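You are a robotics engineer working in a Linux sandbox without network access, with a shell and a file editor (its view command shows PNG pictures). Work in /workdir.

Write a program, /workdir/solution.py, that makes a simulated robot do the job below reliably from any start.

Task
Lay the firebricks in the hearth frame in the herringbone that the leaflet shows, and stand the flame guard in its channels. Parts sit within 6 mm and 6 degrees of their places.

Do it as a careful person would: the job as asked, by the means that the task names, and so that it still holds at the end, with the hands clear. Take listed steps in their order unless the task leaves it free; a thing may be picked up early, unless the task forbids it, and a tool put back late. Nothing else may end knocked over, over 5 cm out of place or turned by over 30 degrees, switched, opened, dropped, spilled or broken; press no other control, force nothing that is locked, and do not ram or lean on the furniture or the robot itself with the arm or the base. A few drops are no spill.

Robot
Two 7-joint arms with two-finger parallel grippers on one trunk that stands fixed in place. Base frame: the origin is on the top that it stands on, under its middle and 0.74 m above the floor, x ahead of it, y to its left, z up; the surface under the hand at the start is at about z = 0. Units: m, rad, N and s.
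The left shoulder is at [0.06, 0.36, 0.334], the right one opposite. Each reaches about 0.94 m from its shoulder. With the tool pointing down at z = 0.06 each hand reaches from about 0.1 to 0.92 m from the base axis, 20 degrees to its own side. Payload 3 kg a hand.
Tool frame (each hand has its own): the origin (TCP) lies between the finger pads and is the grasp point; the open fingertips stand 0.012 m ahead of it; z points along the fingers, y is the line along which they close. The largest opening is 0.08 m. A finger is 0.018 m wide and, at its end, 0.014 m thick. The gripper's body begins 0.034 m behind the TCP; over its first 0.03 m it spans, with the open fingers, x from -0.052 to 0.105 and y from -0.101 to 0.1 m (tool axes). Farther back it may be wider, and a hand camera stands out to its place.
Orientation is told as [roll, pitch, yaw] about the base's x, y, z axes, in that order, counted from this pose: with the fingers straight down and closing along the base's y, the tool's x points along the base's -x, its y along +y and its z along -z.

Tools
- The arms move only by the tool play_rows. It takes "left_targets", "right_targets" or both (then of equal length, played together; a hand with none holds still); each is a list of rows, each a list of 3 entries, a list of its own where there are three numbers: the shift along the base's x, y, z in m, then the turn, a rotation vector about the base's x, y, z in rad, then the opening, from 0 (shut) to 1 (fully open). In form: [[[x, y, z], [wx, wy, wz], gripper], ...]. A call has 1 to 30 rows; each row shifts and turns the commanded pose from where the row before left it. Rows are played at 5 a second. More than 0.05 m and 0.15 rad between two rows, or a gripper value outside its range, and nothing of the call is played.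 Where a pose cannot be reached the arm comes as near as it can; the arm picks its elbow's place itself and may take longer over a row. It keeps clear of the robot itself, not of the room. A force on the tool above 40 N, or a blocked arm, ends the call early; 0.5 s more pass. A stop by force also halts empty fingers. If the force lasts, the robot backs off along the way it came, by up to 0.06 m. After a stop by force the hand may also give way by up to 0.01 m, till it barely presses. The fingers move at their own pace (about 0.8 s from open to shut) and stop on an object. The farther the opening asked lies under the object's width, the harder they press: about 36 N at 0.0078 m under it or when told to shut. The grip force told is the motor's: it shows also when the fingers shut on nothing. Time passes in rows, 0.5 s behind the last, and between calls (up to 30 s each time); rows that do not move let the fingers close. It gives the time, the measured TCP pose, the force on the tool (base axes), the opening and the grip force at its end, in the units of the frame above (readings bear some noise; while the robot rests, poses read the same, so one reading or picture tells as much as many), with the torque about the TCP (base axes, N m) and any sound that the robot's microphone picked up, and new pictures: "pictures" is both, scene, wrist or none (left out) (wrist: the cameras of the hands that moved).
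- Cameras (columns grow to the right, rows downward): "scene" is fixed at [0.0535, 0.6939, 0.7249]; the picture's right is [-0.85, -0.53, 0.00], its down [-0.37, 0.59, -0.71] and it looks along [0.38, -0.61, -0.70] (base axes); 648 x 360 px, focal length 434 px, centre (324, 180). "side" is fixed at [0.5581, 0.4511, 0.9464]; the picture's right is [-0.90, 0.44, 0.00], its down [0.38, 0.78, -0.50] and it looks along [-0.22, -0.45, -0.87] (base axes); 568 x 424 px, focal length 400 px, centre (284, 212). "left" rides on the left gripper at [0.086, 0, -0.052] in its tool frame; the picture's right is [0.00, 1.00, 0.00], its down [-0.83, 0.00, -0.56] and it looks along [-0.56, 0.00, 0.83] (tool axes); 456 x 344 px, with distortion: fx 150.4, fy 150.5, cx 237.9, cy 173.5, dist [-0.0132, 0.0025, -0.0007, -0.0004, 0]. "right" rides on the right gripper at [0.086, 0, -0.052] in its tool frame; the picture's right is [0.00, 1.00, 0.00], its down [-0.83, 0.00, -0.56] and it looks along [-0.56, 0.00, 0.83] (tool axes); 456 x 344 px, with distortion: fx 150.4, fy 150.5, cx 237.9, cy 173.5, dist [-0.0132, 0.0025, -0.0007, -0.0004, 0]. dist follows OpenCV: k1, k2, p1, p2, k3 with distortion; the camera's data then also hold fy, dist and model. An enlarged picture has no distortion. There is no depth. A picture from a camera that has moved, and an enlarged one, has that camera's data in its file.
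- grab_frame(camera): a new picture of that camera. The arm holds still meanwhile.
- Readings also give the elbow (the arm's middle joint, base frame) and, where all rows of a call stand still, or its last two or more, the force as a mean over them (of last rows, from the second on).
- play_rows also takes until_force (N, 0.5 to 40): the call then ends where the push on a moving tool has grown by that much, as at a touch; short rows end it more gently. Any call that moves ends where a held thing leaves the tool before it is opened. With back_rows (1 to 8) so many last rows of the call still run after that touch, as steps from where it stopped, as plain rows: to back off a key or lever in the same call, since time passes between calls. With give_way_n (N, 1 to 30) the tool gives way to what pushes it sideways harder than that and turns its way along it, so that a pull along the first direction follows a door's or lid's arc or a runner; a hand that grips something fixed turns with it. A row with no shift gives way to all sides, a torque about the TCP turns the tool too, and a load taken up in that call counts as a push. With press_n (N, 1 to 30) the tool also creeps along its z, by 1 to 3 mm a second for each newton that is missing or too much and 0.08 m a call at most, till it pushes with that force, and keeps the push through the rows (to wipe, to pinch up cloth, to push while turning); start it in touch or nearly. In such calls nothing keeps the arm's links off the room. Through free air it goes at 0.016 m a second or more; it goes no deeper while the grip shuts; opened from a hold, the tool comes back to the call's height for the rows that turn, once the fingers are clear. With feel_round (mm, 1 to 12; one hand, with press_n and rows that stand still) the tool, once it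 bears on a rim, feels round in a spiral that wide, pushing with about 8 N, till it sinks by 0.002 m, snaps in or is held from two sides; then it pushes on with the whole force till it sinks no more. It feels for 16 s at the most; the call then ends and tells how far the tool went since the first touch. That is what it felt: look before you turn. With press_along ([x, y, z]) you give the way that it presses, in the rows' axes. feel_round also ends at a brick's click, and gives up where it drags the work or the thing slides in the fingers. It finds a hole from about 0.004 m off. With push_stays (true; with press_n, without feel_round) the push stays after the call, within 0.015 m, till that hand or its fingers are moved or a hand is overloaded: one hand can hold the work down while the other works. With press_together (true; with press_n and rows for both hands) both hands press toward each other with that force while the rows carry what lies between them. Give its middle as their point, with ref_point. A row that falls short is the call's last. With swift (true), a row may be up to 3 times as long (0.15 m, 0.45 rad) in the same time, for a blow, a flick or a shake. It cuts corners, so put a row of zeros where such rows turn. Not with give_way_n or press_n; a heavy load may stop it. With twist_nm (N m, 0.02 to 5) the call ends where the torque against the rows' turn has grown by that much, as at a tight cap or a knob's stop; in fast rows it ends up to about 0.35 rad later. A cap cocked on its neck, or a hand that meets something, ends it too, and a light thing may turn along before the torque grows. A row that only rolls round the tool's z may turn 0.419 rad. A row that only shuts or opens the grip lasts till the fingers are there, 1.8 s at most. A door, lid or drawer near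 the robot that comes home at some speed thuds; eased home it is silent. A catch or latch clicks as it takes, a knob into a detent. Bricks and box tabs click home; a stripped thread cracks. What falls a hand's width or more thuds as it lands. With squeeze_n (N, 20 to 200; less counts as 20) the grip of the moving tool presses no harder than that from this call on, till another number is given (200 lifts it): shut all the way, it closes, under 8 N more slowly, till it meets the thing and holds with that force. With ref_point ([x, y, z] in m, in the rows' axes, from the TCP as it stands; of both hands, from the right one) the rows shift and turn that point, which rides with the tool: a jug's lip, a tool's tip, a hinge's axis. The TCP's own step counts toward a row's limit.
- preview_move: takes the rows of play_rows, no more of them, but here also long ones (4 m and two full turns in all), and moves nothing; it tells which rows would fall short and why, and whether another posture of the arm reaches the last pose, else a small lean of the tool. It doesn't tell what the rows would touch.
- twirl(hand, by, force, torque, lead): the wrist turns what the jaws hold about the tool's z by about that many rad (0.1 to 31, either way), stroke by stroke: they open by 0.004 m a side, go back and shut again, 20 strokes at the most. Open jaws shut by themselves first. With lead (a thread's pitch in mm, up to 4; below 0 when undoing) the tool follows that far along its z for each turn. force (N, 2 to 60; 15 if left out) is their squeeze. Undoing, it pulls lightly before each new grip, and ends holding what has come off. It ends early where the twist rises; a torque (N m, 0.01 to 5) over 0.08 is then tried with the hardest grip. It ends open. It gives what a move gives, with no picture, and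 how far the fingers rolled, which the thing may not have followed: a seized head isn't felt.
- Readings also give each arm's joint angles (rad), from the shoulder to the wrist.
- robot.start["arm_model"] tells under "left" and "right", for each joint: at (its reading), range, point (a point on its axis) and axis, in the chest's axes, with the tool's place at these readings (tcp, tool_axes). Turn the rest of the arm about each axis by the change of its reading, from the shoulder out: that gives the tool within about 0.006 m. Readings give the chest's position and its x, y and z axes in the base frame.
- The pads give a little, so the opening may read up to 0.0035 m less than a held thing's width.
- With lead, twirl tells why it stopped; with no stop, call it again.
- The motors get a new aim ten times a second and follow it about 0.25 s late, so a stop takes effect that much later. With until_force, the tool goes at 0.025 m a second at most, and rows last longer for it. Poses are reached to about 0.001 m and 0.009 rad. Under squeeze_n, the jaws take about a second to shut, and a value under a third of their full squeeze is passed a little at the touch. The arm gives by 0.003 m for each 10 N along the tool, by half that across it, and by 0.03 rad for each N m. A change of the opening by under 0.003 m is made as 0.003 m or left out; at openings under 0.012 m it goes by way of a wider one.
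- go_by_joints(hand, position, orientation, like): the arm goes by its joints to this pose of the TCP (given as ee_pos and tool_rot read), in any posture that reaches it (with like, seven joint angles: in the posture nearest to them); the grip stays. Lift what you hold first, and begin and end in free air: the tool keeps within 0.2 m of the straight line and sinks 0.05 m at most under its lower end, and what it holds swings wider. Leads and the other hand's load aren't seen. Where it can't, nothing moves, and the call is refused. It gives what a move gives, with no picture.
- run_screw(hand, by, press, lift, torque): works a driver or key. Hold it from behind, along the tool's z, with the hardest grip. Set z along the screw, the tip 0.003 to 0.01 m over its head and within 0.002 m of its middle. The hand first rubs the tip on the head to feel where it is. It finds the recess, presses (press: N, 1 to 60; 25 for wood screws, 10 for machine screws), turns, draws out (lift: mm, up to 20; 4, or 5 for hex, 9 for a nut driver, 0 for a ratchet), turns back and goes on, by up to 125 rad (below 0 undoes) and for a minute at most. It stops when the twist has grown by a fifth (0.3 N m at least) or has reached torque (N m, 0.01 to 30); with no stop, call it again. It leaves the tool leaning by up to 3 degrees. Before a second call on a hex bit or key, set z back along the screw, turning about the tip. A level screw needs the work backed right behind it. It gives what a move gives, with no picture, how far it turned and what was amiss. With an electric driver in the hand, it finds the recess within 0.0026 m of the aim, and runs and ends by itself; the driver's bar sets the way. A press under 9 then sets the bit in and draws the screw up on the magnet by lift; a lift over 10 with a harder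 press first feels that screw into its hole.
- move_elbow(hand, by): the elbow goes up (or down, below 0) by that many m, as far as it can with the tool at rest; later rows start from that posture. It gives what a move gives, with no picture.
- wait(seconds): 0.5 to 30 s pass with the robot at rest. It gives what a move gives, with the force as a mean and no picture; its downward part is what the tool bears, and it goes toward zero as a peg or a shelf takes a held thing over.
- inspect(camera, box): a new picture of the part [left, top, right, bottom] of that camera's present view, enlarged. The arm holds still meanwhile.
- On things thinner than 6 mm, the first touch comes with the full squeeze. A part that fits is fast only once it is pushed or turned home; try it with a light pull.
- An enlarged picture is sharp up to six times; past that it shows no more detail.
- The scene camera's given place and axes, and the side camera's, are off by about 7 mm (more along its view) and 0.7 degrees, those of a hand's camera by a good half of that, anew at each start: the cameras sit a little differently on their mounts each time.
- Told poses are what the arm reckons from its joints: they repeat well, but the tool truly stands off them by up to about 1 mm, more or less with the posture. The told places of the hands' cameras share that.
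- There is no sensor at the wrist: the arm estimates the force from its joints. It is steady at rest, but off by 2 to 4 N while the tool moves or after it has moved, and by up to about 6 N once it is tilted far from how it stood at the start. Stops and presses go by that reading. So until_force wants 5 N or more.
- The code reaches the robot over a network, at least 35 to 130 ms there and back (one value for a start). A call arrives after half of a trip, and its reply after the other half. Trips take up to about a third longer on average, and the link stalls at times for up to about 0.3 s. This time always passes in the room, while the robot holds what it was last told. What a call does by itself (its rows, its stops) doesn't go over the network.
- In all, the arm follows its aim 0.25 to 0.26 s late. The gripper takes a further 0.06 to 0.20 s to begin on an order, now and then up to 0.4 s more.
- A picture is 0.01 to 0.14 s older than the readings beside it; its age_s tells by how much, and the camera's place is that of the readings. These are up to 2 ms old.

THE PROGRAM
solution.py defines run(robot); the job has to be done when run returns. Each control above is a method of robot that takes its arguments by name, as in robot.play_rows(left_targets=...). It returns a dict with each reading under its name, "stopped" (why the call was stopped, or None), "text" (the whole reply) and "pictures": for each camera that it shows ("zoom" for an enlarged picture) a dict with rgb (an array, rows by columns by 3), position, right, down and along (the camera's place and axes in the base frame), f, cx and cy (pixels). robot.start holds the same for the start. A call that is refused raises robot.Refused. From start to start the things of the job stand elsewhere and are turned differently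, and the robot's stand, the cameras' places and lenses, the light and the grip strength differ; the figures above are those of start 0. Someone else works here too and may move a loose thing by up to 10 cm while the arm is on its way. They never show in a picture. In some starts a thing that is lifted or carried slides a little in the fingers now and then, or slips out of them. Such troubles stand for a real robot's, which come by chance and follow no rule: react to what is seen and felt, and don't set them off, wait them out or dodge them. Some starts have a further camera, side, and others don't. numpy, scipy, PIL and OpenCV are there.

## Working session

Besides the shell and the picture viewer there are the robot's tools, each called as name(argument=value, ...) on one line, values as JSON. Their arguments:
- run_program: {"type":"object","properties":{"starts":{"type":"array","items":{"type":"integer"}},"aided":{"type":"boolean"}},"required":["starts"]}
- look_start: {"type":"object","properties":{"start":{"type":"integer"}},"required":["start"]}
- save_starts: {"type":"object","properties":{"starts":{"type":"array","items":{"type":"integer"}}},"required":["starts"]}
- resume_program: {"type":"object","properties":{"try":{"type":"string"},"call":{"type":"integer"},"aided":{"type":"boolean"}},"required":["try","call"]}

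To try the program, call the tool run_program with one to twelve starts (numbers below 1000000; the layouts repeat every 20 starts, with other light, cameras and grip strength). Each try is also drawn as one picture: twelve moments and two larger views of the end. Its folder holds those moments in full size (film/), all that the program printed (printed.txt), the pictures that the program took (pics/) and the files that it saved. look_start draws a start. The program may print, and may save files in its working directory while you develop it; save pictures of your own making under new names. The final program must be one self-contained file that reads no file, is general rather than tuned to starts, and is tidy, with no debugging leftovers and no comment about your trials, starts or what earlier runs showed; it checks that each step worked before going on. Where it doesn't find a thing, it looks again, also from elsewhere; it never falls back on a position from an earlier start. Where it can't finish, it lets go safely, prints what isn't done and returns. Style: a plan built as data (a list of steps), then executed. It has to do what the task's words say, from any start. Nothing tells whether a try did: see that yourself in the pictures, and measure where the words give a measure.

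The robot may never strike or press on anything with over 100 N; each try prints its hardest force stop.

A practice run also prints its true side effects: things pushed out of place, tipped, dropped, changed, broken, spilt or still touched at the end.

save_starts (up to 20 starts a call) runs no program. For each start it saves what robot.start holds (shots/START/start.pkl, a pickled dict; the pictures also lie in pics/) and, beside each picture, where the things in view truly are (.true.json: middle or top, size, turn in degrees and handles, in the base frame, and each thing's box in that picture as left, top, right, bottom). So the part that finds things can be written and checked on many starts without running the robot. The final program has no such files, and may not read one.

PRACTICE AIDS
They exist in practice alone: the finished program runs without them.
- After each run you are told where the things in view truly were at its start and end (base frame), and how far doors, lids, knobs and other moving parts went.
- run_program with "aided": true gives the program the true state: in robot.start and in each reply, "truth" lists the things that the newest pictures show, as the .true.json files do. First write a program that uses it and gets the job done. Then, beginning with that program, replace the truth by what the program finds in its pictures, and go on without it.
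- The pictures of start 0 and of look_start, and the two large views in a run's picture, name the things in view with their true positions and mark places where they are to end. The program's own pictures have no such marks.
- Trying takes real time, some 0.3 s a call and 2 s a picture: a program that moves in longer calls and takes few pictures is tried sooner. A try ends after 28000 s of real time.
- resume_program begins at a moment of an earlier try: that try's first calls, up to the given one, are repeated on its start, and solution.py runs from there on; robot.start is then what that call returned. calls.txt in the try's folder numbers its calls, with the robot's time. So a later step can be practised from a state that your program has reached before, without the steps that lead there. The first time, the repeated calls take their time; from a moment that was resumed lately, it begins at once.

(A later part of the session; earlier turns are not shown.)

```bash
cd /workdir && cat src/i_bricks.py src/k_run.py
```

```text
# ---------------------------------------------------------------------------------- laying bricks

GRIP_GAP, RELEASE_GAP = 0.061, 0.056        # openings on the way to a brick, and to let it go
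RIM_GAP = 0.02                              # the opening round the frame's rim
LOOK_HEIGHT, SLIDE_HEIGHT = 0.028, 0.016    # heights of a brick over its seat: above the others, and between them but above the rim
SAFE_DROP, MOST_DROP = 0.0105, 0.0165       # how far a brick is let fall where the fingers have no room beside it
STEEP = 0.85                                # the tilt from which a brick counts as standing on a side
JOINT = 0.0007                              # the gap aimed at between bricks
IN_FINGERS = np.array([0.004, 0.001, 0.003, 0.012, 0.08, 0.012])


@dataclass
class Grip:
    """How to take a brick: `turn` makes the fingers close along its y, `tool` is the tool's pose in that frame, `gap` the opening.

    The hand comes down `aside` of the middle. An `upright` grip takes no notice of the brick's tilt.
    A grip `by_faces` is for a brick that stands on a side.
    """
    cost: float
    brick: Body
    turn: np.ndarray
    tool: np.ndarray
    aside: float = 0.0
    gap: float = GRIP_GAP
    upright: bool = False
    by_faces: bool = False

    @property
    def pose(self):
        turned = self.brick.pose @ self.turn
        return (levelled(turned) if self.upright else turned) @ pose((0, self.aside, 0)) @ self.tool

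    @property
    def approach(self):
        """The pose from which the fingers go straight down the brick's sides."""
        return shifted(self.pose, 0.018 * (UP if self.upright else (self.brick.pose @ self.turn)[:3, 1 if self.by_faces else 2]))


def tool_on_brick(along, depth, pitch=0.0, skew=0.0):
    return flat_pose(along, 0, HALF_HEIGHT - depth, skew) @ pose(turn=(0, pitch, 0)) @ pose((0, 0, FINGERTIP)) @ FINGERS_DOWN


def grips_of(brick):
    """The grips with which a brick can be laid."""
    if tilt_of(brick.pose) > STEEP:
        return
    spare = brick.half[0] - 0.0125 - 0.007 * (brick.cells - 1)
    spots = np.linspace(-spare, spare, 2 * brick.cells + 1)
    for turn, depth, along, pitch, aside in itertools.product(
            half_turns(brick), (0.008, 0.0055), spots, (0, 0.2, -0.2, 0.4, -0.4), (0, 0.003, -0.003)):
        cost = 300 * (0.008 - depth) + 20 * abs(along) + 2 * abs(pitch) + 100 * abs(aside) + 2 * tilt_of(brick.pose)
        yield Grip(cost, brick, turn, tool_on_brick(along, depth, pitch), aside)


def rough_grips_of(brick):
    """Grips that only serve to move a brick. They may be skewed against it, and they reach below the edges of one that leans."""
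    for turn, along, pitch in itertools.product(
            half_turns(brick), np.array([0, -0.013, 0.013, -0.026, 0.026]) * (brick.cells - 1), (0, 0.3, -0.3, 0.55, 0.8)):
        cost, lean = 30 * abs(along) + 2 * abs(pitch), (brick.pose @ turn)[2, 1]
        deepest = brick.position[2] + HALF_HEIGHT - (BOARD_TOP + 0.0035 + 0.009 * np.sin(abs(pitch)))
        if lean > np.sin(STEEP - 0.1):
            for yaw in (0, np.pi):
                tool = inverse(ON_SIDE) @ flat_pose(0, 0, 0, yaw) @ tool_on_brick(along, 0.004, pitch)
                yield Grip(cost, brick, turn, tool, gap=0.04, by_faces=True)
        for skew in (0, -0.2, 0.2, -0.35, 0.35, -0.5, 0.5) * int(tilt_of(brick.pose) < STEEP):
            gap = min(2 * brick.half[1] / np.cos(skew) + 0.018 * np.tan(abs(skew)) + 0.013 + 0.01 * abs(lean), MAX_OPENING)
            tool = tool_on_brick(along, min(max(0.013, 0.006 + 0.026 * abs(lean)), deepest), pitch, skew)
            yield Grip(cost + 5 * abs(skew), brick, turn, tool, gap=gap, upright=True)


def room_beside(brick, things):
    """The most room that the hand has for a grip on the brick; that of an awkward grip counts less."""
    return max((hand_boxes(grip.gap).at(grip.pose).gap_to(things) - 0.002 * grip.cost for grip in rough_grips_of(brick)), default=0.0)


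class Layer(Worker):
    """Takes loose bricks and lays them in the frame."""

    def lay(self, place):
        """Lays a brick at the place. Where that cannot be done yet, moves a brick to a free spot: one that lies on the hearth,
        one of the right kind that cannot be held for laying, or one that is in the way of those."""
        loose, hearth = self.scene.loose, OVER_HEARTH.at(self.scene.frame.pose)
        strays = [brick for brick in loose if brick.boxes.gap_to(hearth) < 0]
        fitting = [brick for brick in strays or loose if brick.cells == place.cells]
        bricks = strays or fitting
        neighbours = [other for other in loose if other not in bricks and other.boxes.gap_to(boxes_of(bricks)) < 0.03]
        if not bricks:
            raise Trouble("no brick of that kind is to be seen")
        for group, target, limit in ((fitting, place, EASY), (bricks, None, EASY), (fitting, place, np.inf), (bricks, None, np.inf),
                                     (neighbours, None, np.inf)):
            grips = [grip for brick in group for grip in (*grips_of(brick), *(() if target else rough_grips_of(brick)))]
            if choice := self.choose(grips, target, limit):
                hand, grip = choice
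                taken = self.take(hand, grip)
                if taken and target:
                    self.bring(hand, place)
                elif taken:
                    self.put_aside(hand)
                return
        self.drag(self.ways_home(strays) + self.ways_clear(bricks, room_beside))

    def ways_home(self, bricks):
        """Ways (cost, brick, shift) to slide bricks that lie in the frame, flat or caught on an edge, into the open places next to them."""
        ways = []
        for brick, place in itertools.product(bricks, self.survey.places):
            seat = self.scene.frame.pose @ place.pose
            shift = (seat[:3, 3] - brick.position + 0.01 * brick.pose[:3, 2]) * (1, 1, 0)
            if (place not in self.scene.laid and place.cells == brick.cells and distance(seat, brick.pose) < 0.025
                    and tilt_of(brick.pose) < 0.35 and abs(wrap(yaw_of(seat) - yaw_of(brick.pose), place.cells * np.pi / 2)) < 0.3):
                ways.append((-0.3, brick, shift + 0.002 * unit(shift)))
        return ways

    # ---- choosing

    def room_for(self, grip):
        return hand_boxes(grip.gap).at(grip.pose).gap_to(self.scene.obstacles(grip.brick))

    def drop_for(self, seated, brick):
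        """How far above the tool pose `seated` the brick has to be let go for the hand to touch nothing; None if too far."""
        hand, things = hand_boxes(RELEASE_GAP), self.scene.obstacles(brick)
        return next((drop for drop in np.arange(0.0005, MOST_DROP, 0.0005) if hand.at(raised(seated, drop)).gap_to(things) > 0.0013), None)

    def ways_in(self, hand, place, brick, tool):
        """The ways (cost, turn, goal, then) to let a brick into the place, with the tool at that pose in the brick's frame."""
        ways = []
        for turn in half_turns(brick):
            seated = self.scene.frame.pose @ place.pose @ turn @ tool
            drop = self.drop_for(seated, brick)
            if drop is not None:
                goal, then = raised(seated, LOOK_HEIGHT), [raised(seated, drop)]
                ways.append((hand.effort(goal, then) + 400 * max(0.0, drop - SAFE_DROP), turn, goal, then))
        return ways

    def choose(self, grips, place, limit):
        """The hand and grip that most easily take a brick and lay it at the place, if one is given; None if the effort passes the limit."""
        best, lowest, placing = None, np.inf, {}
        for grip in sorted(grips, key=lambda grip: grip.cost):
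            if grip.cost >= lowest:
                break
            room, tool = self.room_for(grip), grip.pose
            cost = grip.cost + 400 * max(0.0, 0.005 - room)
            if room < 0.0015 or hand_boxes(grip.gap).at(raised(tool, HOVER)).gap_to(self.scene.room) < 0.012:
                continue
            for hand in self.hands:
                setbacks = sum(0.7 * (1 + (angle(tool, old) < 0.15))
                               for other, old in self.tried if other is hand and distance(tool, old) < 0.04)
                if cost + setbacks >= lowest or setbacks >= limit:
                    continue
                key = hand.side, grip.tool.tobytes()
                if place and key not in placing:
                    placing[key] = min((way[0] for way in self.ways_in(hand, place, grip.brick, grip.tool)), default=np.inf)
                effort = hand.effort(raised(tool, HOVER), [tool]) + setbacks
                total = cost + placing.get(key, 0.0) + effort + 0.3 * hand.parked
                if total < lowest and effort < limit:
                    best, lowest = (hand, grip), total
        return best

    # ---- taking

    def take(self, hand, grip):
        """Takes the brick up. Tells whether it did, which it does not if a close look shows that this grip will not do."""
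        scene, brick = self.scene, grip.brick
        self.tried.append((hand, grip.pose))
        hand.other.park()
        hand.gap = grip.gap
        hand.travel([(raised(grip.pose, HOVER), [grip.pose])])
        views, expected = hand.views(brick.boxes.grown(0.015).corners()), brick.pose
        near = [other for other in scene.loose if other.boxes.gap_to(brick.boxes) < 0.03]
        fit_edges(views, {other: LOOSE / (1 if other is brick else 3) for other in near}, scene.hiders(*near), 0.005)
        try_rolling(views, brick, scene.hiders(brick))
        if not is_brick(views, brick, scene.hiders(brick)):
            raise Trouble("the brick is not where it was")
        if angle(brick.pose, expected) > 0.25 or self.room_for(grip) < 0.0005 or not hand.allowed([grip.approach, grip.pose]):
            return False
        hand.move(grip.approach, 0.01)
        hand.feel_to(grip.pose)
        hand.shut()
        if not 2 * brick.half[2 if grip.by_faces else 1] - 0.005 < hand.opening < grip.gap - 0.008:
            raise Trouble("the fingers have not closed on the brick")
        self.tried.pop()
        brick.pose = brick.pose @ grip.turn
        hand.load, hand.held = brick, inverse(grip.tool)
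        hand.move(raised(hand.pose, HOVER), 0.01)
        return True

    def check_hold(self, hand, views):
        """Measures how the brick sits in the fingers."""
        brick = hand.load
        hiders = self.scene.hiders(brick)
        slid = [hand.pose @ pose((x, 0, z), (0, turn, 0)) @ hand.held
                for x, z, turn in itertools.product((-0.01, 0, 0.01), (0, 0.004), (-0.3, -0.15, 0, 0.15, 0.3))]
        refit(views, brick, slid, IN_FINGERS, hiders, 0.004)
        if not is_brick(views, brick, hiders):
            raise Trouble("the brick is not in the fingers as it should be")
        hand.hold(brick)

    # ---- laying

    def aim(self, place, joint):
        """Where the brick is to lie, a joint's width from its neighbours and the rim, and the way in which it is free to stand off."""
        into_frame = inverse(self.scene.frame.pose)
        spot, free = np.array(place.pose), np.zeros(3)
        for axis in (0, 1):
            limits = {}
            for sign in (-1, 1):
                faces = [(sign * brick.boxes.at(into_frame).corners()[:, axis]).min()
                         for other, brick in self.scene.laid.items() if place.borders(other, axis, sign)]
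                free[axis] += sign * (not faces)
                if abs(sign * place.centre[axis] + place.half[axis] - INSIDE[axis]) < 0.002:
                    faces.append(INSIDE[axis])
                if faces:
                    limits[sign] = sign * (min(faces) - (place.half[axis] - 0.0005) - joint)
            if len(limits) == 2:
                spot[axis, 3] = np.mean(list(limits.values()))
            elif axis == 1 and limits:
                spot[axis, 3], = limits.values()
            else:
                spot[axis, 3] = np.clip(spot[axis, 3], limits.get(-1, -1), limits.get(1, 1))
        return self.scene.frame.pose @ spot, self.scene.frame.pose[:3, :3] @ free

    def bring(self, hand, place):
        scene, brick = self.scene, hand.load
        self.check_hold(hand, hand.views(brick.boxes.corners()))
        ways = self.ways_in(hand, place, brick, inverse(hand.held))
        ways = [way for way in ways if way[0] < min(other[0] for other in ways) + 0.5]
        turn = ways[hand.travel([way[2:] for way in ways])][1]
        joint = JOINT
        for _ in range(7):
            views = hand.views(brick.boxes.grown(0.02).corners())
            self.check_hold(hand, views)
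            self.survey.follow_hearth(views)
            spot, free = self.aim(place, joint)
            seated = spot @ turn @ inverse(hand.held)
            drop = self.drop_for(seated, brick)
            if drop is None:
                raise Trouble("the hand has no room at the place")
            above = shifted(seated, 0.0035 * free + LOOK_HEIGHT * UP)
            if distance(hand.pose, above) > 0.007 or angle(hand.pose, above) > 0.03:
                hand.move(above, 0.01)
                continue
            try:
                self.let_in(hand, above, seated, drop)
                break
            except Trouble:
                if not hand.load:
                    raise
                joint = min(joint + 0.001, 0.003)
                hand.move(raised(hand.pose, above[2, 3] - hand.pose[2, 3]), 0.005)
        else:
            raise Trouble("the brick does not go into its place")
        hand.open(RELEASE_GAP)
        brick.pose = spot @ turn
        hand.move(raised(hand.pose, HOVER), 0.01)
        views = hand.views(brick.boxes.grown(0.02).corners())
        self.survey.follow_hearth(views)
        if not self.survey.is_seated(views, place, brick):
            raise Trouble("the brick does not lie flat at its place")
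        scene.loose.remove(brick)
        scene.laid[place] = brick

    @staticmethod
    def let_in(hand, above, seated, drop):
        """Lowers the brick beside its neighbours, slides it up to them and lowers it as far as the fingers can go."""
        hand.settle(above)
        hand.feel_to(raised(above, SLIDE_HEIGHT - LOOK_HEIGHT))
        hand.feel_to(raised(seated, SLIDE_HEIGHT))
        hand.settle(raised(seated, SLIDE_HEIGHT))
        hand.feel_to(raised(seated, drop))

    # ---- making room

    def lack_of_room(self):
        """By how much the frame has to come toward the robot for the hand to be clear of the leaflet at all open places."""
        frame, leaflet = self.scene.frame.pose, LEAFLET.at(self.scene.leaflet.pose)
        tools = [[frame @ place.pose @ turn @ tool_on_brick(0, 0.008) for turn in half_turns(new_brick(place.cells, np.eye(4)))]
                 for place in self.survey.places if place not in self.scene.laid] + [[frame @ GUARD_IN_FRAME @ GUARD_GRIP]]
        return next((pull for pull in np.arange(0, 0.04, 0.005) if all(any(
            HAND_BODY.at(shifted(tool, (-pull, 0, 0))).gap_to(leaflet) > 0.002 for tool in ways) for ways in tools)), 0.04)

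    def pull_frame(self):
        """Pinches the frame's near rim and draws it away from the leaflet."""
        scene, pull = self.scene, (-self.lack_of_room() - 0.004, 0, 0)
        rims = [scene.frame.pose @ flat_pose(0, 0, 0, k * np.pi / 2) @ pose((0, INSIDE[1 - k % 2] + 0.002, BOARD_TOP + 0.001))
                for k in range(4)]
        rim = min(rims, key=lambda rim: rim[0, 3])
        tools = [rim @ flat_pose(along, 0, FINGERTIP, yaw) @ FINGERS_DOWN for along in (0, -0.05, 0.05) for yaw in (0, np.pi)]
        ways = [(raised(tool, 0.05), [tool, shifted(tool, pull)]) for tool in tools
                if hand_boxes(RIM_GAP).at(tool).gap_to(scene.obstacles(scene.frame)) > 0][:2]
        hand = min(self.hands, key=lambda hand: min((hand.effort(*way) for way in ways), default=np.inf))
        hand.other.park()
        hand.gap = RIM_GAP
        _, (tool, pulled) = ways[hand.travel(ways)]
        hand.feel_to(tool)
        hand.shut()
        if not 0.001 < hand.opening < 0.008:
            raise Trouble("the fingers have not closed on the frame's rim")
        hand.feel_to(pulled, 25)
        hand.open(RIM_GAP)
        hand.move(raised(hand.pose, 0.05), 0.01)
        for body in (scene.frame, *scene.laid.values()):
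            body.pose = shifted(body.pose, pull)
        self.survey.frame_known = False


# ---------------------------------------------------------------------------------- the plan

TRIES = 10


@dataclass
class Step:
    """A step is tried until it is done. If it is `vital`, the job ends where it keeps failing; otherwise it is left out."""
    name: str
    done: Callable[[], bool]
    action: Callable[[], None]
    vital: bool = False
    failures: int = 0


class Job:
    """The hands, what is known of the scene, and the workers that act on it."""

    def __init__(self, robot):
        readings = dict(robot.start)
        self.scene = Scene(wall=min(NEAREST_WALL, readings["right_ee_pos"][1] - 0.135))
        self.hands = left, right = [Hand(robot, side, readings, self.scene) for side in HANDS]
        left.other, right.other = right, left
        self.survey = Survey(self.scene, left, right)
        self.layer, self.fitter = Layer(self.survey), Fitter(self.survey)

    def is_laid(self, number):
        return number < len(self.survey.places) and self.survey.places[number] in self.scene.laid

    def lay(self, number):
        self.layer.lay(self.survey.places[number])

    def has_room(self):
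        return self.survey.parts_known and not self.layer.lack_of_room()

    def recover(self):
        """Frees the hands after a step went wrong; everything is then looked for anew."""
        scene = self.scene
        self.survey.frame_known = self.survey.parts_known = False
        for hand in sorted(self.hands, key=lambda hand: bool(hand.load)):
            if hand.load:
                with suppress(Trouble):
                    hand.feel_to(raised(hand.pose, max(0.0, 0.04 - hand.load.boxes.corners()[:, 2].min())), 25)
                    self.layer.put_aside(hand)
            with suppress(Trouble):
                if hand.load:
                    hand.set_down()
                elif hand.gap == 0:
                    hand.open(min(hand.opening + 0.008, MAX_OPENING))
                if hand.pose[2, 3] < 0.09 or hand.shell.at(hand.pose).gap_to(scene.things()) < 0.01:
                    hand.move(backed(hand.pose, 0.04), 0.01)

    def withdraw(self):
        for hand in self.hands:
            hand.park()


def make_plan(job):
    survey = job.survey
    return [
        Step("read the leaflet", lambda: bool(survey.places), survey.read_leaflet, vital=True),
        Step("find the frame", lambda: survey.frame_known, survey.find_frame, vital=True),
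        *[Step(f"calibrate the {hand.side} camera", lambda hand=hand: hand.calibrated, partial(survey.calibrate, hand), vital=True)
          for hand in job.hands],
        Step("find the side wall", lambda: survey.wall_known, survey.find_wall, vital=True),
        Step("find the parts", lambda: survey.parts_known, survey.find_parts, vital=True),
        Step("make room for the hand", job.has_room, job.layer.pull_frame),
        *[Step(f"lay brick {n + 1}", partial(job.is_laid, n), partial(job.lay, n)) for n in range(sum(BRICKS.values()))],
        Step("stand the guard", lambda: job.scene.guard_stands, job.fitter.stand),
        Step("check the hearth", lambda: survey.checked, survey.check_hearth),
        Step("withdraw the hands", lambda: all(hand.parked for hand in job.hands), job.withdraw),
    ]


def run(robot):
    job = Job(robot)
    plan = make_plan(job)
    for _ in range(TRIES * len(plan)):
        step = next((step for step in plan if not step.done() and (step.vital or step.failures < TRIES)), None)
        if not step or step.failures == TRIES:
            break
        try:
            step.action()
        except Exception as trouble:        # whatever went wrong, the hands have to be freed
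            print(f"{step.name}: {trouble}")
            job.recover()
        step.failures = 0 if step.done() else step.failures + 1
    with suppress(Trouble):
        job.withdraw()
    undone = [step.name for step in plan if not step.done()]
    print("Not done: " + ", ".join(undone) if undone else "The hearth is finished.")
```

```bash
cd /workdir && cat src/e_view.py && head -80 runs/054_start139/calls.txt && ls runs/054_start139/pics | head -120
```

```text
# ---------------------------------------------------------------------------------- pictures and edge fits

RED_LEVEL = 0.14
CAMERA = pose((0.086, 0, -0.052)) @ pose(turn=(0, -0.597, 0)) @ pose(turn=(0, 0, np.pi / 2))    # in the tool frame
PALM = Boxes.spanning((-0.028, 0.028, -0.11, 0.11, -0.12, -0.032))
ROUNDING = {"clay": 0.0015, "iron": 0.0, "mirror": 0.0005}      # radius of the edges
SHADOW = 0.001                                                  # by which its shadow widens the iron's foot
EDGES = [(k, (k + 1) % 3, (k + 2) % 3, s, t) for k in range(3) for s in (-1, 1) for t in (-1, 1)]


@dataclass(eq=False)
class Correction:
    """What a camera's told pose is off by: for all its pictures (its mount), or for those from one pose (its stance)."""
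    pose: np.ndarray = field(default_factory=lambda: np.eye(4))


def redness_of(rgb, cast=0.0):
    """About 0.28 higher on the bricks than on wood, iron and stone: in shade, and in light so bright that it bleaches them."""
    red, green, blue = cv2.split(cv2.GaussianBlur(np.asarray(rgb, np.float32), (0, 0), 1.0) + 12)
    bleached = np.clip((green - 117) / 80, 0, 1.4) * np.clip(4 - 5 * blue / red, 0, 1)
    return (np.log(red) - 1.55 * np.log(green) + 0.55 * np.log(blue) - cast) * (1 + bleached)


def aimed_at(point, yaw, pitch, reach):
    """The tool pose from which the hand camera has the point in the middle of its picture, `reach` away."""
    tool = tool_pose(0, 0, 0, yaw, pitch)
    return shifted(tool, point - apply(tool @ CAMERA, (0, 0, reach)))


class View:
    """An undistorted picture of a hand camera with its colour cast; `hand` are the parts of the hand that stand in its way."""

    def __init__(self, picture, cast, mount, stance, hand):
        self.told = pose(picture["position"])
        self.told[:3, :3] = Rotation.from_matrix(np.array([picture["right"], picture["down"], picture["along"]]).T).as_matrix()
        self.mount, self.stance, self.hand = mount, stance, hand
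        self.focal, self.centre = picture["f"], np.array([picture["cx"], picture["cy"]]) - 0.5
        self.rgb = cv2.GaussianBlur(np.asarray(picture["rgb"], np.float32), (0, 0), 0.7)
        self.redness = redness_of(picture["rgb"], cast)
        self.grey = self.rgb.mean(2)
        self.bright = np.percentile(self.grey, 80)
        self.size = np.array(self.grey.shape[::-1])

    @property
    def camera(self):
        return self.told @ self.stance.pose @ self.mount.pose

    @property
    def eye(self):
        return self.camera[:3, 3]

    def project(self, points):
        """Pixels of points, and their depths."""
        local = apply(inverse(self.camera), points)
        return self.focal * local[..., :2] / np.maximum(local[..., 2:], 1e-3) + self.centre, local[..., 2]

    def rays(self, pixels):
        pixels = np.asarray(pixels, float)
        return np.concatenate([(pixels - self.centre) / self.focal, np.ones_like(pixels[..., :1])], -1) @ self.camera[:3, :3].T

    def at_height(self, pixels, z):
        """The points at height z that the pixels show."""
        rays = self.rays(pixels)
        return self.eye + rays * ((z - self.eye[2]) / np.minimum(rays[..., 2], -1e-3))[..., None]

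    def shows(self, points, hiders, border=2.0):
        """Which points lie in the picture and are not behind the hand or the hiders."""
        pixels, depth = self.project(points)
        inside = (depth > 0.02) & ((pixels >= border) & (pixels <= self.size - 1 - border)).all(-1)
        inside[inside] = ~(self.hand + hiders).hide(points[inside], self.eye)
        return inside


def read(image, pixels):
    """The image's values at pixels (..., 2)."""
    flat = np.asarray(pixels, np.float32).reshape(-1, 2)
    padded = np.resize(flat, (len(flat) // 1000 + 1, 1000, 2))
    values = cv2.remap(image, padded, None, cv2.INTER_LINEAR, borderMode=cv2.BORDER_REPLICATE)
    return values.reshape(-1, *image.shape[2:])[:len(flat)].reshape(pixels.shape[:-1] + image.shape[2:])


def edge_samples(view, body, others):
    """Points on the body's edges that the view shows: points, normals in the picture, which are outline and which border its top."""
    eye, samples, boxes = view.eye, [], body.boxes
    for a, half in zip(boxes.poses, boxes.halves):
        for k, i, j, s, t in EDGES:
            middle = a[:3, 3] + s * half[i] * a[:3, i] + t * half[j] * a[:3, j]
            front, back = sorted((s * a[:3, i], t * a[:3, j]), key=lambda normal: (normal @ (eye - middle) <= 0, -normal[2]))
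            sight, scale = unit(eye - middle), view.focal / np.linalg.norm(eye - middle)
            outline = back @ sight <= 0
            narrowest = 2 * scale * min(s * a[:3, i] @ sight * half[j], t * a[:3, j] @ sight * half[i])
            count = int(min(40 + 200 * half[k], (half[k] - 0.001) * scale / 2))
            if front @ sight <= 0 or count < 2 or (not outline and (body.finish == "iron" or narrowest < 4)):
                continue
            across = np.cross(a[:3, k], sight)
            bulge = unit(across * np.sign(across @ (front + back)) if outline else front + back)
            line = middle + np.linspace(-1, 1, count + 2)[1:-1, None] * (half[k] - 0.001) * a[:3, k]
            inset = ROUNDING[body.finish] * (bulge - front - back) + SHADOW * (body.finish == "iron" and middle[2] < 0.002) * front
            traits = np.r_[inset, a[:3, k], back, outline, front[2] > 0.7]
            samples.append(np.c_[line, np.tile(traits, (count, 1))])
    sharp, inset, along, outward, flags = np.split(np.concatenate(samples or [np.zeros((0, 14))]), [3, 6, 9, 12], axis=1)
    pixels, depth = view.project(sharp)
    normals = unit(view.project(sharp + 1e-4 * along)[0] - pixels + 1e-12)[:, ::-1] * (1, -1)
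    normals *= np.sign(((view.project(sharp + 1e-4 * outward)[0] - pixels) * normals).sum(1))[:, None]
    keep = view.shows(sharp + 0.0003 * unit(eye - sharp), others + boxes.grown(-0.0002), 4)
    tests = [(view.hand, 2.5, 1.0)]
    if body.finish == "iron":
        tests += [(boxes, 0.2, 1.6), (boxes + others, 2.5, 1.6), (others, -3.0, 1.6)]
    for things, aside, beyond in tests:
        keep[keep] = ~things.hide(eye + view.rays((pixels + aside * normals)[keep]) * beyond * depth[keep, None], eye)
    return (sharp + inset)[keep], normals[keep], *(flags[keep].T > 0)


def find_edges(view, pixels, normals, outline, top, finish, reach):
    """For each pixel, the offset along its normal of the most fitting edge, and that edge's strength (0 to 1)."""
    step, flank = 0.5, 6
    offsets = np.arange(-np.ceil(reach) - 3.5, np.ceil(reach) + 3.51, step)
    lines = pixels[:, None] + offsets[:, None] * normals[:, None]
    strips = lines + np.array([-1.5, 0, 1.5])[:, None, None, None] * (normals[:, ::-1] * (1, -1))[:, None]
    rgb, redness = read(view.rgb, strips).mean(0), read(view.redness, strips).mean(0)
    slope = np.gradient(rgb, step, axis=1)
    steep = np.linalg.norm(slope, axis=2)
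    inner, outer = (np.clip((np.roll(redness, n, 1) - RED_LEVEL) / 0.12 + 0.5, 0, 1) for n in (flank, -flank))
    contrast = steep / (np.maximum(np.roll(rgb, flank, 1), np.roll(rgb, -flank, 1)).mean(2) + 20)
    darker = slope.sum(2) < 0
    if finish == "clay":
        against_other = inner * (1 - outer) * np.minimum(contrast / 0.04, 1) * (0.8 + np.minimum(contrast, 0.4) / 2)
        against_red = inner * np.minimum(contrast / 0.15, 1) * np.where(darker, 1.0, 0.7)
        score = np.where(outline[:, None], np.maximum(against_other, 0.55 * against_red), 0.8 * against_red * outer)
        unshaded = np.roll(rgb[..., 0] / np.maximum.accumulate(rgb[..., 0] + 1, 1), flank, 1)
        score *= np.where(top[:, None], np.clip((unshaded - 0.5) / 0.3, 0.05, 1), 1)
    elif finish == "iron":
        bright_beyond = np.minimum(np.roll(rgb, -flank, 1).mean(2) / (0.55 * view.bright), 1)
        score = ~darker * (1 - inner) * np.minimum(contrast / 0.3, 1) * bright_beyond ** 2
    else:
        score = np.minimum(contrast / 0.12, 1)
    peak = (steep >= np.roll(steep, 1, 1)) & (steep > np.roll(steep, -1, 1)) & (np.abs(offsets) <= reach)
    best = (peak * score * np.exp(-0.7 * (offsets / reach) ** 2)).argmax(1).clip(1, len(offsets) - 2)
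    rows = np.arange(len(pixels))
    before, at, after = (steep[rows, best + n] for n in (-1, 0, 1))
    fine = 0.5 * (before - after) / np.minimum(before - 2 * at + after, -1e-6)
    return offsets[best] + step * fine.clip(-1, 1), (peak * score)[rows, best]


def spread(across, height, lean, yaw):
    """Standard deviations of a pose, in its own axes: shifts along x, y, z and turns about them."""
    return np.array([across, across, height, lean, lean, yaw])


STANCE_ERROR = spread(0.0005, 0.0005, 0.0015, 0.0015)
MOUNT_ERROR = spread(0.004, 0.005, 0.01, 0.01)
BLEED = 0.3             # pixels by which a bright ground eats into an outline


def agreement(bodies, few=10):
    """The share of the bodies' edge points that their last fit found, less a little where there were few."""
    return sum(body.match * body.seen for body in bodies) / (sum(body.seen for body in bodies) + few)


def fit_edges(views, spreads, hiders, search, carrier=None):
    """Moves bodies so that their edges lie on those in the views, looking `search` metres to either side.

    `spreads` gives the uncertainty of each body, and of each camera correction that is to be fitted along.
    A `carrier` is one of the bodies on which all the others ride.
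    Sets each body's `seen`, the number of edge points in view, `match`, the share of them that were found, and their mean `contrast`.
    """
    parts = list(spreads)
    bodies = [part for part in parts if isinstance(part, Body)]
    prior = 1 / np.concatenate(list(spreads.values())) ** 2
    moved = np.zeros(len(prior))
    for body in bodies:
        body.match, body.seen = 0.0, 0
    for share in (1.0, 0.7, 0.45, 0.25, 0.12, 0.0):
        found = []
        for body in bodies:
            others = boxes_of(b for b in bodies if b is not body) + hiders
            for view in views:
                if not view.shows(apply(body.pose, FILLING * np.abs(body.shape.corners()).max(0)), Boxes(), -20).any():
                    continue
                points, normals, outline, top = edge_samples(view, body, others)
                if not len(points):
                    continue
                pixels, depth = view.project(points)
                reach = float(np.clip(share * search * view.focal / np.median(depth), 2.5, 40))
                miss, strength = find_edges(view, pixels, normals, outline, top, body.finish, reach)
                miss += outline * BLEED * (body.finish != "mirror")
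                pull = np.c_[normals * view.focal, -((pixels - view.centre) * normals).sum(1)] / depth[:, None]
                pull = pull @ view.camera[:3, :3].T
                row = np.zeros((len(points), len(parts), 6))
                for part in (body, carrier, view.stance, view.mount):
                    if part in spreads:
                        axes, sign = (part.pose, 1) if part in bodies else (view.camera, -1)
                        local = sign * pull @ axes[:3, :3]
                        row[:, parts.index(part)] = np.c_[local, np.cross(apply(inverse(axes), points), local)]
                found.append((row.reshape(len(points), -1), miss, strength, outline, np.full(len(points), parts.index(body)),
                              np.full(len(points), 0.3 * reach)))
        if not found:
            return
        rows, misses, strengths, outlines, owners, scales = map(np.concatenate, zip(*found))
        change = np.zeros(len(prior))
        for loosen in (3.0, 2.0, 1.4, 1.0, 1.0):
            trust = strengths / (1 + ((misses - rows @ change) / (loosen * scales)) ** 2) ** 1.5 / 1.5 ** 2
            change = np.linalg.solve(rows.T @ (trust[:, None] * rows) + np.diag(prior), rows.T @ (trust * misses) - prior * moved)
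        moved += change
        for part, (shift, turn) in zip(parts, change.reshape(-1, 2, 3)):
            step = part.pose @ pose(shift, turn) @ inverse(part.pose)
            for rider in bodies if part is carrier else [part]:
                rider.pose = tidy(step @ rider.pose)
    hits = (np.abs(misses - rows @ change) < 1.8) & (strengths > 0.15)
    for body in bodies:
        own = (owners == parts.index(body)) & (outlines | hits)
        body.seen = int(own.sum())
        body.match, body.contrast = (float(values[own].sum() / max(body.seen, 1)) for values in (hits, hits * strengths))


1 1.9 s go_by_joints
2 2.0 s preview_move
3 4.1 s play_rows
4 4.2 s inspect
5 4.2 s inspect
6 4.4 s preview_move
7 7.3 s play_rows
8 7.4 s inspect
9 7.5 s inspect
10 12.4 s go_by_joints
11 12.5 s preview_move
12 16.3 s play_rows
13 16.3 s inspect
14 16.4 s inspect
15 16.5 s preview_move
16 19.7 s play_rows
17 19.7 s inspect
18 19.8 s inspect
19 19.9 s preview_move
20 23.1 s play_rows
21 23.1 s inspect
22 23.1 s inspect
23 27.4 s go_by_joints
24 29.1 s go_by_joints
25 29.2 s preview_move
26 33.1 s play_rows
27 33.2 s inspect
28 33.2 s inspect
29 33.3 s preview_move
30 36.5 s play_rows
31 36.5 s inspect
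32 36.6 s inspect
33 36.7 s preview_move
34 39.9 s play_rows
35 39.9 s inspect
36 40.0 s inspect
37 42.6 s preview_move
38 45.8 s play_rows
39 45.8 s inspect
40 45.9 s preview_move
41 47.9 s play_rows
42 48.0 s inspect
43 48.0 s inspect
44 48.1 s preview_move
45 50.3 s play_rows
46 50.4 s inspect
47 50.4 s inspect
48 50.6 s preview_move
49 54.0 s play_rows
50 54.0 s inspect
51 54.1 s inspect
52 54.2 s preview_move
53 57.4 s play_rows
54 57.4 s inspect
55 57.5 s inspect
56 59.6 s go_by_joints
57 59.7 s preview_move
58 62.4 s play_rows
59 62.5 s inspect
60 62.5 s inspect
61 62.7 s preview_move
62 64.8 s play_rows
63 64.9 s inspect
64 65.0 s inspect
65 88.1 s preview_move
66 91.6 s play_rows
67 91.7 s inspect
68 91.7 s inspect
69 91.8 s preview_move
70 93.0 s play_rows
71 95.2 s play_rows
72 96.8 s play_rows
73 98.4 s play_rows
74 98.4 s inspect
75 98.5 s inspect
76 98.7 s preview_move
77 103.9 s play_rows
78 103.9 s inspect
79 104.0 s inspect
80 105.1 s play_rows
000_left.json
000_left.png
000_right.json
000_right.png
000_scene.json
000_scene.png
000_side.json
000_side.png
004_zoom.json
004_zoom.png
005_zoom.json
005_zoom.png
009_zoom.json
009_zoom.png
010_zoom.json
010_zoom.png
015_zoom.json
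015_zoom.png
016_zoom.json
016_zoom.png
020_zoom.json
020_zoom.png
021_zoom.json
021_zoom.png
024_zoom.json
024_zoom.png
025_zoom.json
025_zoom.png
032_zoom.json
032_zoom.png
033_zoom.json
033_zoom.png
036_zoom.json
036_zoom.png
037_zoom.json
037_zoom.png
041_zoom.json
041_zoom.png
042_zoom.json
042_zoom.png
046_zoom.json
046_zoom.png
049_zoom.json
049_zoom.png
050_zoom.json
050_zoom.png
053_zoom.json
053_zoom.png
054_zoom.json
054_zoom.png
058_zoom.json
058_zoom.png
059_zoom.json
059_zoom.png
062_zoom.json
062_zoom.png
063_zoom.json
063_zoom.png
068_zoom.json
068_zoom.png
069_zoom.json
069_zoom.png
073_zoom.json
073_zoom.png
074_zoom.json
074_zoom.png
078_zoom.json
078_zoom.png
079_zoom.json
079_zoom.png
086_zoom.json
086_zoom.png
087_zoom.json
087_zoom.png
091_zoom.json
091_zoom.png
092_zoom.json
092_zoom.png
1004_zoom.json
1004_zoom.png
1005_zoom.json
1005_zoom.png
1009_zoom.json
1009_zoom.png
1010_zoom.json
1010_zoom.png
1022_zoom.json
1022_zoom.png
1023_zoom.json
1023_zoom.png
1032_zoom.json
1032_zoom.png
1033_zoom.json
1033_zoom.png
1034_zoom.json
1034_zoom.png
1048_zoom.json
1048_zoom.png
1049_zoom.json
1049_zoom.png
105_zoom.json
105_zoom.png
106_zoom.json
106_zoom.png
1072_zoom.json
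1072_zoom.png
1073_zoom.json
1073_zoom.png
1074_zoom.json
1074_zoom.png
1079_zoom.json
1079_zoom.png
1080_zoom.json
1080_zoom.png
1083_zoom.json
1083_zoom.png
1084_zoom.json
1084_zoom.png
1087_zoom.json
1087_zoom.png
```

```bash
cd /workdir && cat build.py devtail.py hooks.py rp.py mkres.py tmp/t96.py tmp/t95.py
```

```text
import glob,sys
src=''.join(open(f).read() for f in sorted(glob.glob('/workdir/src/*.py')))
PROBE=[a for a in sys.argv[1:] if a.endswith('.py')]
def dev(): return src+'\n_HOOKS = '+repr(open('/workdir/hooks.py').read()+''.join(open(p).read() for p in PROBE))+'\n'+open('/workdir/devtail.py').read()
if __name__=='__main__':
    s=src if 'final' in sys.argv else dev(); compile(s,'s','exec'); open('/workdir/solution.py','w').write(s); print(len(s.split('\n')),'lines')


# ==== development wrapper (not part of the final program)
import pickle as _pk, time as _tm, traceback as _tb, functools as _ft
np.set_printoptions(precision=1, suppress=True, linewidth=200)
_D = dict(seen={}, log=[], truth={}, out=None, job=None, depth=0)
def P(*a):
    print(f"[{len(_D['log'])}]", *a, file=_D['out'], flush=True)
def _slim(r):
    r = dict(r)
    r['pictures'] = {k: {a: b for a, b in p.items() if a != 'rgb'} for k, p in r.get('pictures', {}).items()}
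    return r
class _Rec:
    def __init__(s, robot):
        s.r, s.Refused, s.start = robot, robot.Refused, robot.start
    def __getattr__(s, name):
        def call(**k):
            try: r = getattr(s.r, name)(**k)
            except s.Refused as e:
                _D['log'].append((name, k, str(e))); P('REFUSED', name, e); raise
            _D['log'].append((name, k, _slim(r)))
            if r.get('truth'): _D['truth'] = r['truth']; _D['seen'].update({t['name']: t for t in r['truth']})
            if r.get('stopped'): P('STOP', name, r['stopped'])
            t = [l for l in r['text'].split('\n') if l.strip() and not l.startswith(('left_', 'right_', 'clock', 'chest'))]
            if name in ('play_rows', 'go_by_joints') and any(w in r['text'] for w in ('short', 'sound', 'thud', 'click')): P('TEXT', ' '.join(t)[:300])
            return r
        return call
def _fmt(a):
    return f"({a[0,3]*1000:.1f},{a[1,3]*1000:.1f},{a[2,3]*1000:.1f} y{np.degrees(yaw_of(a)):.1f} t{np.degrees(tilt_of(a)):.1f})"
def _err(b):
    T = [t for t in _D['truth'] or [] if 'firebrick' in t['name'] and 'leaflet' not in t['name']] if b.finish == 'clay' else [t for t in _D['truth'] or [] if t['name'] == ('flame guard' if b.shape is GUARD else 'hearth frame')]
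    if not T: return ''
    p = apply(b.pose, (0, 0.009, 0.015)) if b.shape is FRAME else b.position
    t = min(T, key=lambda t: np.linalg.norm(p - t['centre']))
    return f"err{(p - t['centre'])*1000} {wrap(np.degrees(yaw_of(b.pose)) - t['yaw'], 90):.1f}/{np.degrees(tilt_of(b.pose)) - t['tilt']:.1f}"
def _hook(cls, name, after=None, before=None):
    f = getattr(cls, name)
    @_ft.wraps(f)
    def g(*a, **k):
        t = _tm.time()
        if before: P(name, before(*a, **k))
        try: r = f(*a, **k)
        except Trouble as e:
            P(name, 'TROUBLE', e); raise
        if after: P(name, after(r, *a, **k), f"{_tm.time()-t:.0f}s")
        return r
    setattr(cls, name, staticmethod(g) if isinstance(cls.__dict__[name], staticmethod) else g)
def _b(b): return f"{b.cells if b.finish=='clay' else ''}{_fmt(b.pose)} m{b.match:.2f}/{b.seen} {_err(b)}"
exec(_HOOKS)
_run = run
def run(robot):
    _D['out'] = _D['out'] or open('out.txt', 'w'); _D['truth'] = robot.start.get('truth')
    try: _run(_Rec(robot))
    except Exception:
        P(_tb.format_exc()); print('CRASH', _tb.format_exc()[-300:])
    finally:
        if not _D.get('replay'): _pk.dump((robot.start, _D['log']), open('log.pkl', 'wb'))
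_hook(Survey, 'read_leaflet', lambda r, s: _b(s.scene.leaflet))
_hook(Survey, 'find_frame', lambda r, s: _b(s.scene.frame))
_hook(Survey, 'calibrate', lambda r, s, h: f"{h.side} {h.mount.pose[:3,3]*1000} {turn_between(np.eye(4),h.mount.pose)*1000} {_b(s.scene.frame)} leaflet {_fmt(s.scene.leaflet.pose)} {s.scene.leaflet.match:.2f}")
_hook(Survey, 'find_parts', lambda r, s: f"laid {len(s.scene.laid)} loose {len(s.scene.loose)} wall {s.scene.wall:.3f} guard {s.scene.guard and _b(s.scene.guard)}\n" + '\n'.join('      ' + _fmt(b.pose) + f" {b.cells} m{b.match:.2f}" for b in s.scene.loose))
_hook(Survey, 'follow_hearth', lambda r, s, v: _b(s.scene.frame))
_hook(Survey, 'is_seated', lambda r, s, v, p, b: f"{r} off{_fmt(inverse(s.scene.frame.pose @ p.pose) @ b.pose)} {_b(b)}")
_hook(Layer, 'bring')
_hook(Layer, 'lay', before=lambda s, p: f"==== {p}")
_hook(Layer, 'choose', lambda r, s, *a, **k: r and f"{'ROUGH ' if not a[1] else ''}{'HARD ' if a[2]>9 else ''}{r[0].side} cost {r[1].cost:.2f} room {s.room_for(r[1])*1000:.1f} brick {_fmt(r[1].brick.pose @ r[1].turn)} tool {_fmt(r[1].tool)} aside {r[1].aside}")
_hook(Layer, 'take', lambda r, s, h, g: f"{r} opening {h.opening} q{h.joints}")
_hook(Layer, 'check_hold', lambda r, s, h, v: f"tool-in-brick {_fmt(inverse(h.held))} {_b(h.load)}")
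_hook(Layer, 'aim', lambda r, s, p, j: f"{(inverse(s.scene.frame.pose) @ r[0])[:2,3]*1000 - p.centre*1000} free {r[1]}")
_hook(Layer, 'let_in', lambda r, h, a, se, d: f"drop {d*1000:.1f} miss {(h.pose[:3,3]-raised(se,d)[:3,3])*1000} {turn_between(se,h.pose)*1000} F{h.readings[h.side+'_wrist_force']}")
_hook(Worker, 'put_aside', lambda r, s, h: _fmt(h.pose))
_hook(Hand, 'swing', lambda r, h, q: f"{r} {h.side} -> {q} off {np.abs(h.joints-q).max():.3f}")
_hook(Survey, 'measure_guard', lambda r, s, v: f"{_b(s.scene.guard)} waits {s.scene.guard_waits}")
_hook(Survey, 'find_guard', lambda r, s, a: f"{s.scene.guard and _b(s.scene.guard)} waits {s.scene.guard_waits} truth {[(t['centre'],t['yaw'],t['tilt'],t['foot_top_z']) for t in _D['seen'].values() if t['name']=='flame guard']}")
_hook(Fitter, 'pick_up', lambda r, s, h, *a: f"{h.side} {h.opening} {_fmt(inverse(h.held))}")
_hook(Fitter, 'hand_over', lambda r, s, g, t: f"{t.side} {_fmt(t.pose)} {_b(s.scene.guard)}")
_hook(Fitter, 'regrip', lambda r, s, h: f"{_b(s.scene.guard)}")
_hook(Fitter, 'grasp', lambda r, s, h, g, w: f"{h.side} {h.opening} {_fmt(h.pose)} F{h.readings[h.side+'_wrist_force']}")
_hook(Survey, 'guard_stands', lambda r, s, h: f"{r} off {_fmt(inverse(s.scene.frame.pose @ GUARD_IN_FRAME) @ s.scene.guard.pose)} {_b(s.scene.guard)}")
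_hook(Fitter, 'take', lambda r, s, h: f"{h.side} {h.opening} {_b(s.scene.guard)} q{h.joints}")
_hook(Fitter, 'square', lambda r, h, rest: f"{_fmt(inverse(h.held))} {_b(h.load)}")
_hook(Fitter, 'let_in', lambda r, h, seat, end: f"{_fmt(inverse(seat) @ h.load.pose)} {_b(h.load)}")
_hook(Hand, 'touch', lambda r, h, *a: f"{r} short {(h.pose[:3,3]-a[0][:3,3])*1000} F{h.readings[h.side+'_wrist_force']} {h.load and _b(h.load)}")
_hook(Layer, 'pull_frame', lambda r, s: _b(s.scene.frame), before=lambda s: s.lack_of_room())
_hook(Worker, 'drag', lambda r, s, b: f"{s.drags[-1]*1000} {len(b)} choices")
"""Offline replay: replay(run, upto, cap) runs the dev build on the logged replies."""
import pickle,glob,cv2,numpy as np,sys,os,io,types
sys.path.insert(0,'/workdir')
import build,dv
from dv import mont,draw
class Stop(BaseException): pass
class Replay:
    replay=True
    class Refused(Exception): pass
    def __init__(s,run,upto=10**9):
        s.start,s.log=pickle.load(open(f'{run}/log.pkl','rb')); s.k=0; s.upto=upto; s.first=s.start if 'arm_model' in s.start and 'left' in s.start['pictures'] else pickle.load(open(sorted(glob.glob('runs/*_start'+run.split('start')[1]+'/log.pkl'))[0],'rb'))[0]
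        z=sorted(glob.glob(f'{run}/pics/*_zoom.png'),key=lambda f:int(os.path.basename(f).split('_')[0]))
        ks=[k for k,c in enumerate(s.log) if c[0]=='inspect']; s.png=dict(zip(ks,z[len(z)-len(ks):]))
    def reply(s,k):
        r=dict(s.log[k][2])
        if k in s.png: r['pictures']={'zoom':dict(r['pictures']['zoom'],rgb=cv2.imread(s.png[k])[...,::-1].copy())}
        return r
    def __getattr__(s,name):
        def call(**kw):
            if s.k>=min(s.upto,len(s.log)): raise Stop()
            n,a,r=s.log[s.k]
            if n!=name: print('DIVERGED at',s.k,n,name); raise Stop()
            s.k+=1
            if isinstance(r,str): raise s.Refused(r)
            return s.reply(s.k-1)
        return call
def module(out=None,code=None):
    m=types.ModuleType('sol'); sys.modules['sol']=m; exec(compile(open(code).read() if code else build.dev(),'solution.py','exec'),m.__dict__); m._D['out']=out or io.StringIO(); m._D['replay']=True; dv.G=m.__dict__; return m
def replay(run,upto=10**9,out=None,setup=None,own=True):
    m=module(out,own and f'{run}/solution.py'); J=m.Job; box={}
    class Job(J):
        def __init__(s,r): J.__init__(s,r); box['job']=s
    m.Job=Job
    if setup: setup(m)
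    try: m.run(Replay(run,upto))
    except Stop: pass
    return m,box['job']
def view_at(m,R,k,mount,cast=None):
    """The view of log entry k (an inspect call)."""
    r=R.reply(k); side=R.log[k][1]['camera']; p=r['pictures']['zoom']
    if cast is None: cast=float(np.median(m.redness_of(R.first['pictures'][side]['rgb'])))
    v=m.View(p,cast,mount,m.Correction(),m.Boxes())
    v.hand=(m.finger_boxes(next(c[2][side+'_opening'] for c in R.log[k::-1] if side+'_opening' in c[2] and not isinstance(c[2],str))).grown(0.0015)+m.PALM).at(v.told@m.inverse(m.CAMERA)); v.reply=r; v.side=side; return v
"""python mkres.py RUN CALL [probe.py ...] : dev build that takes up the state the run had at that log index."""
import sys,os,pickle,base64,numpy as np
sys.path.insert(0,'/workdir')
import build
def state(run,call):
    f=f'tmp/state_{run}_{call}.pkl'
    if not os.path.exists(f):
        import rp,contextlib,io
        with contextlib.redirect_stdout(io.StringIO()): m,J=rp.replay('runs/'+run,call)
        sc=J.scene; s0=pickle.load(open(f'runs/{run}/log.pkl','rb'))[0]; L=lambda b:b and b.pose.tolist()
        S=dict(wall=float(sc.wall),bodies={n:L(getattr(sc,n)) for n in('leaflet','frame','holders','guard')},loose=[(b.cells,L(b)) for b in sc.loose],
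          laid=[((p.column,p.row,p.columns,p.rows),L(b)) for p,b in sc.laid.items()],places=[(p.column,p.row,p.columns,p.rows) for p in J.survey.places],
          mounts=[h.mount.pose.tolist() for h in J.hands],casts=[h.cast for h in J.hands],
          start={k:s0[k] for k in('arm_model','chest position','chest axes')},lens={h.side:({k:float(h.lens[k]) for k in('f','cx','cy')},h.lens['rgb'].shape) for h in J.hands})
        pickle.dump(S,open(f,'wb'))
    return pickle.load(open(f,'rb'))
RESTORE='''
def _restore(S):
    init=Job.__init__
    def new(s,robot):
        class R:
            def __getattr__(_,n): return getattr(robot,n)
        r=R(); r.start=dict(robot.wait(seconds=0.5)); r.start.update(S['start']); r.start['pictures']={k:dict(l,rgb=np.zeros(shape,np.uint8)) for k,(l,shape) in S['lens'].items()}
        init(s,r); sc=s.scene; sc.wall=S['wall']; A=np.array
        for n,shape,fin in(('leaflet',SHEET,'mirror'),('frame',FRAME,'iron'),('holders',POSTS,'iron'),('guard',GUARD,'mirror')):
            if S['bodies'][n]: setattr(sc,n,Body(shape,A(S['bodies'][n]),fin))
        sc.loose=[new_brick(c,A(p)) for c,p in S['loose']]; sc.laid={Place(*q):new_brick(Place(*q).cells,A(p)) for q,p in S['laid']}
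        v=s.survey; v.places=[Place(*q) for q in S['places']]; v.wall_known=v.frame_known=v.parts_known=True; v.rounds=1; sc.guard_taken=S.get("taken",False); sc.guard_waits=not sc.guard_taken
        for h,mo,c in zip(s.hands,S['mounts'],S['casts']): h.mount.pose=A(mo); h.cast=c; h.calibrated=True; h.gap=h.opening
        _D['job']=s
    Job.__init__=new
'''
if __name__=='__main__':
    S=state(sys.argv[1],int(sys.argv[2])); S["taken"]=bool(os.environ.get("TAKEN"))
    code=build.dev().replace('\n_run = run\n','\n'+RESTORE+f'from numpy import array\n_restore({S!r})\n_run = run\n')
    if os.environ.get('FRESH'): code=code.replace('v.rounds=1;','v.rounds=1; v.parts_known=False;')
    compile(code,'s','exec'); open('solution.py','w').write(code); print('ok')
import glob,os,sys,cv2,numpy as np
run='runs/'+sys.argv[1]; want=eval(sys.argv[2])
C=[l.split() for l in open(run+'/calls.txt')]
ins=[int(c[0]) for c in C if c[3]=='inspect']
z=sorted(glob.glob(run+'/pics/*_zoom.png'),key=lambda f:int(os.path.basename(f).split('_')[0]))
T=[]
for w in want:
    k=min(range(len(ins)),key=lambda k:abs(ins[k]-w)); im=cv2.resize(cv2.imread(z[k]),(400,300)); cv2.putText(im,str(ins[k]),(4,20),0,0.7,(255,255,0),2); T.append(im)
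while len(T)%4: T.append(T[0]*0)
cv2.imwrite('tmp/m.png',np.vstack([np.hstack(T[i:i+4]) for i in range(0,len(T),4)]))
import sys,glob,os,cv2,numpy as np
sys.path.insert(0,'/workdir'); import sc
run=sys.argv[1]; N=dict(F='hearth frame',L='long firebrick',S='square firebrick',G='flame guard'); tiles=[]
for line in open(f'tmp/end{run}.txt'):
    n,rest=line.split(' ',1); T=[]
    for it in rest.split(';'):
        k,x,y,a=it.split(); T.append(dict(name=N[k],centre=[float(x),float(y),0.034 if k=='G' else 0.015],yaw=float(a),tilt=0))
    m,mx,cnt,c,g=sc.score(T); print(n,'bricks',cnt,'cells',c,f'max {mx[0]:.1f} mm {mx[1]:.0f} deg; guard {g[0]:.1f} mm {g[1]:.0f} deg')
    f,G=T[0],T[-1]; up=np.array(G['centre'][:2])-f['centre'][:2]; up/=np.linalg.norm(up); rt=np.array([up[1],-up[0]])
    im=np.full((200,200,3),255,np.uint8)
    for t in T[1:]:
        h=dict(zip(N.values(),[0,(.047,.022),(.022,.022),(.11,.002)]))[t['name']]; a=np.radians(t['yaw']); R=np.array([[np.cos(a),-np.sin(a)],[np.sin(a),np.cos(a)]])
        P=np.array([(1,1),(1,-1),(-1,-1),(-1,1)])*h@R.T+np.array(t['centre'][:2])-f['centre'][:2]
        cv2.fillConvexPoly(im,np.int32(np.c_[100+700*P@rt,100-700*P@up]),(0,0,0) if 'guard' in t['name'] else (60,90,200))
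    cv2.putText(im,n,(2,197),0,0.5,(0,0,0))
    z=sorted(glob.glob(f'runs/{run}_start{n}/pics/*_zoom.png'),key=lambda f:int(os.path.basename(f).split('_')[0]))
    tiles.append(np.hstack([cv2.resize(cv2.imread(z[1]),(266,200)),im]))
while len(tiles)%3: tiles.append(np.zeros_like(tiles[0]))
cv2.imwrite('tmp/m.png',np.vstack([np.hstack(tiles[i:i+3]) for i in range(0,len(tiles),3)]))
```

```bash
cd /workdir && sed -n 80,140p runs/054_start139/calls.txt | tr '\n' ';' && python tmp/t96.py 054_start139 "[8,13,67,74,78,79,90,91]" && python build.py
```

```text
80 105.1 s play_rows;81 106.1 s play_rows;82 107.0 s play_rows;83 108.8 s play_rows;84 109.7 s play_rows;85 110.7 s play_rows;86 111.7 s play_rows;87 112.6 s play_rows;88 114.2 s play_rows;89 115.8 s play_rows;90 115.8 s inspect;91 115.9 s inspect;92 117.5 s play_rows;93 117.6 s preview_move;94 123.8 s play_rows;95 129.4 s play_rows;96 130.9 s play_rows;97 132.7 s play_rows;98 134.5 s play_rows;99 134.5 s preview_move;100 135.7 s play_rows;101 137.1 s go_by_joints;102 138.6 s go_by_joints;103 138.7 s preview_move;104 142.0 s play_rows;105 142.1 s inspect;106 142.1 s inspect;107 143.8 s preview_move;108 146.5 s play_rows;109 146.6 s inspect;110 146.7 s inspect;111 146.8 s preview_move;112 148.9 s play_rows;113 149.0 s inspect;114 149.0 s inspect;115 149.1 s preview_move;116 152.5 s play_rows;117 152.5 s inspect;118 152.6 s inspect;119 152.7 s preview_move;120 155.9 s play_rows;121 155.9 s inspect;122 156.0 s inspect;123 158.2 s go_by_joints;124 158.3 s preview_move;125 161.7 s play_rows;126 161.8 s inspect;127 161.9 s inspect;128 162.0 s preview_move;129 164.1 s play_rows;130 164.2 s inspect;131 164.2 s inspect;132 180.5 s preview_move;133 183.9 s play_rows;134 183.9 s inspect;135 184.0 s inspect;136 184.1 s preview_move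;137 185.2 s play_rows;138 187.2 s play_rows;139 188.9 s play_rows;140 190.4 s play_rows;2241 lines
```

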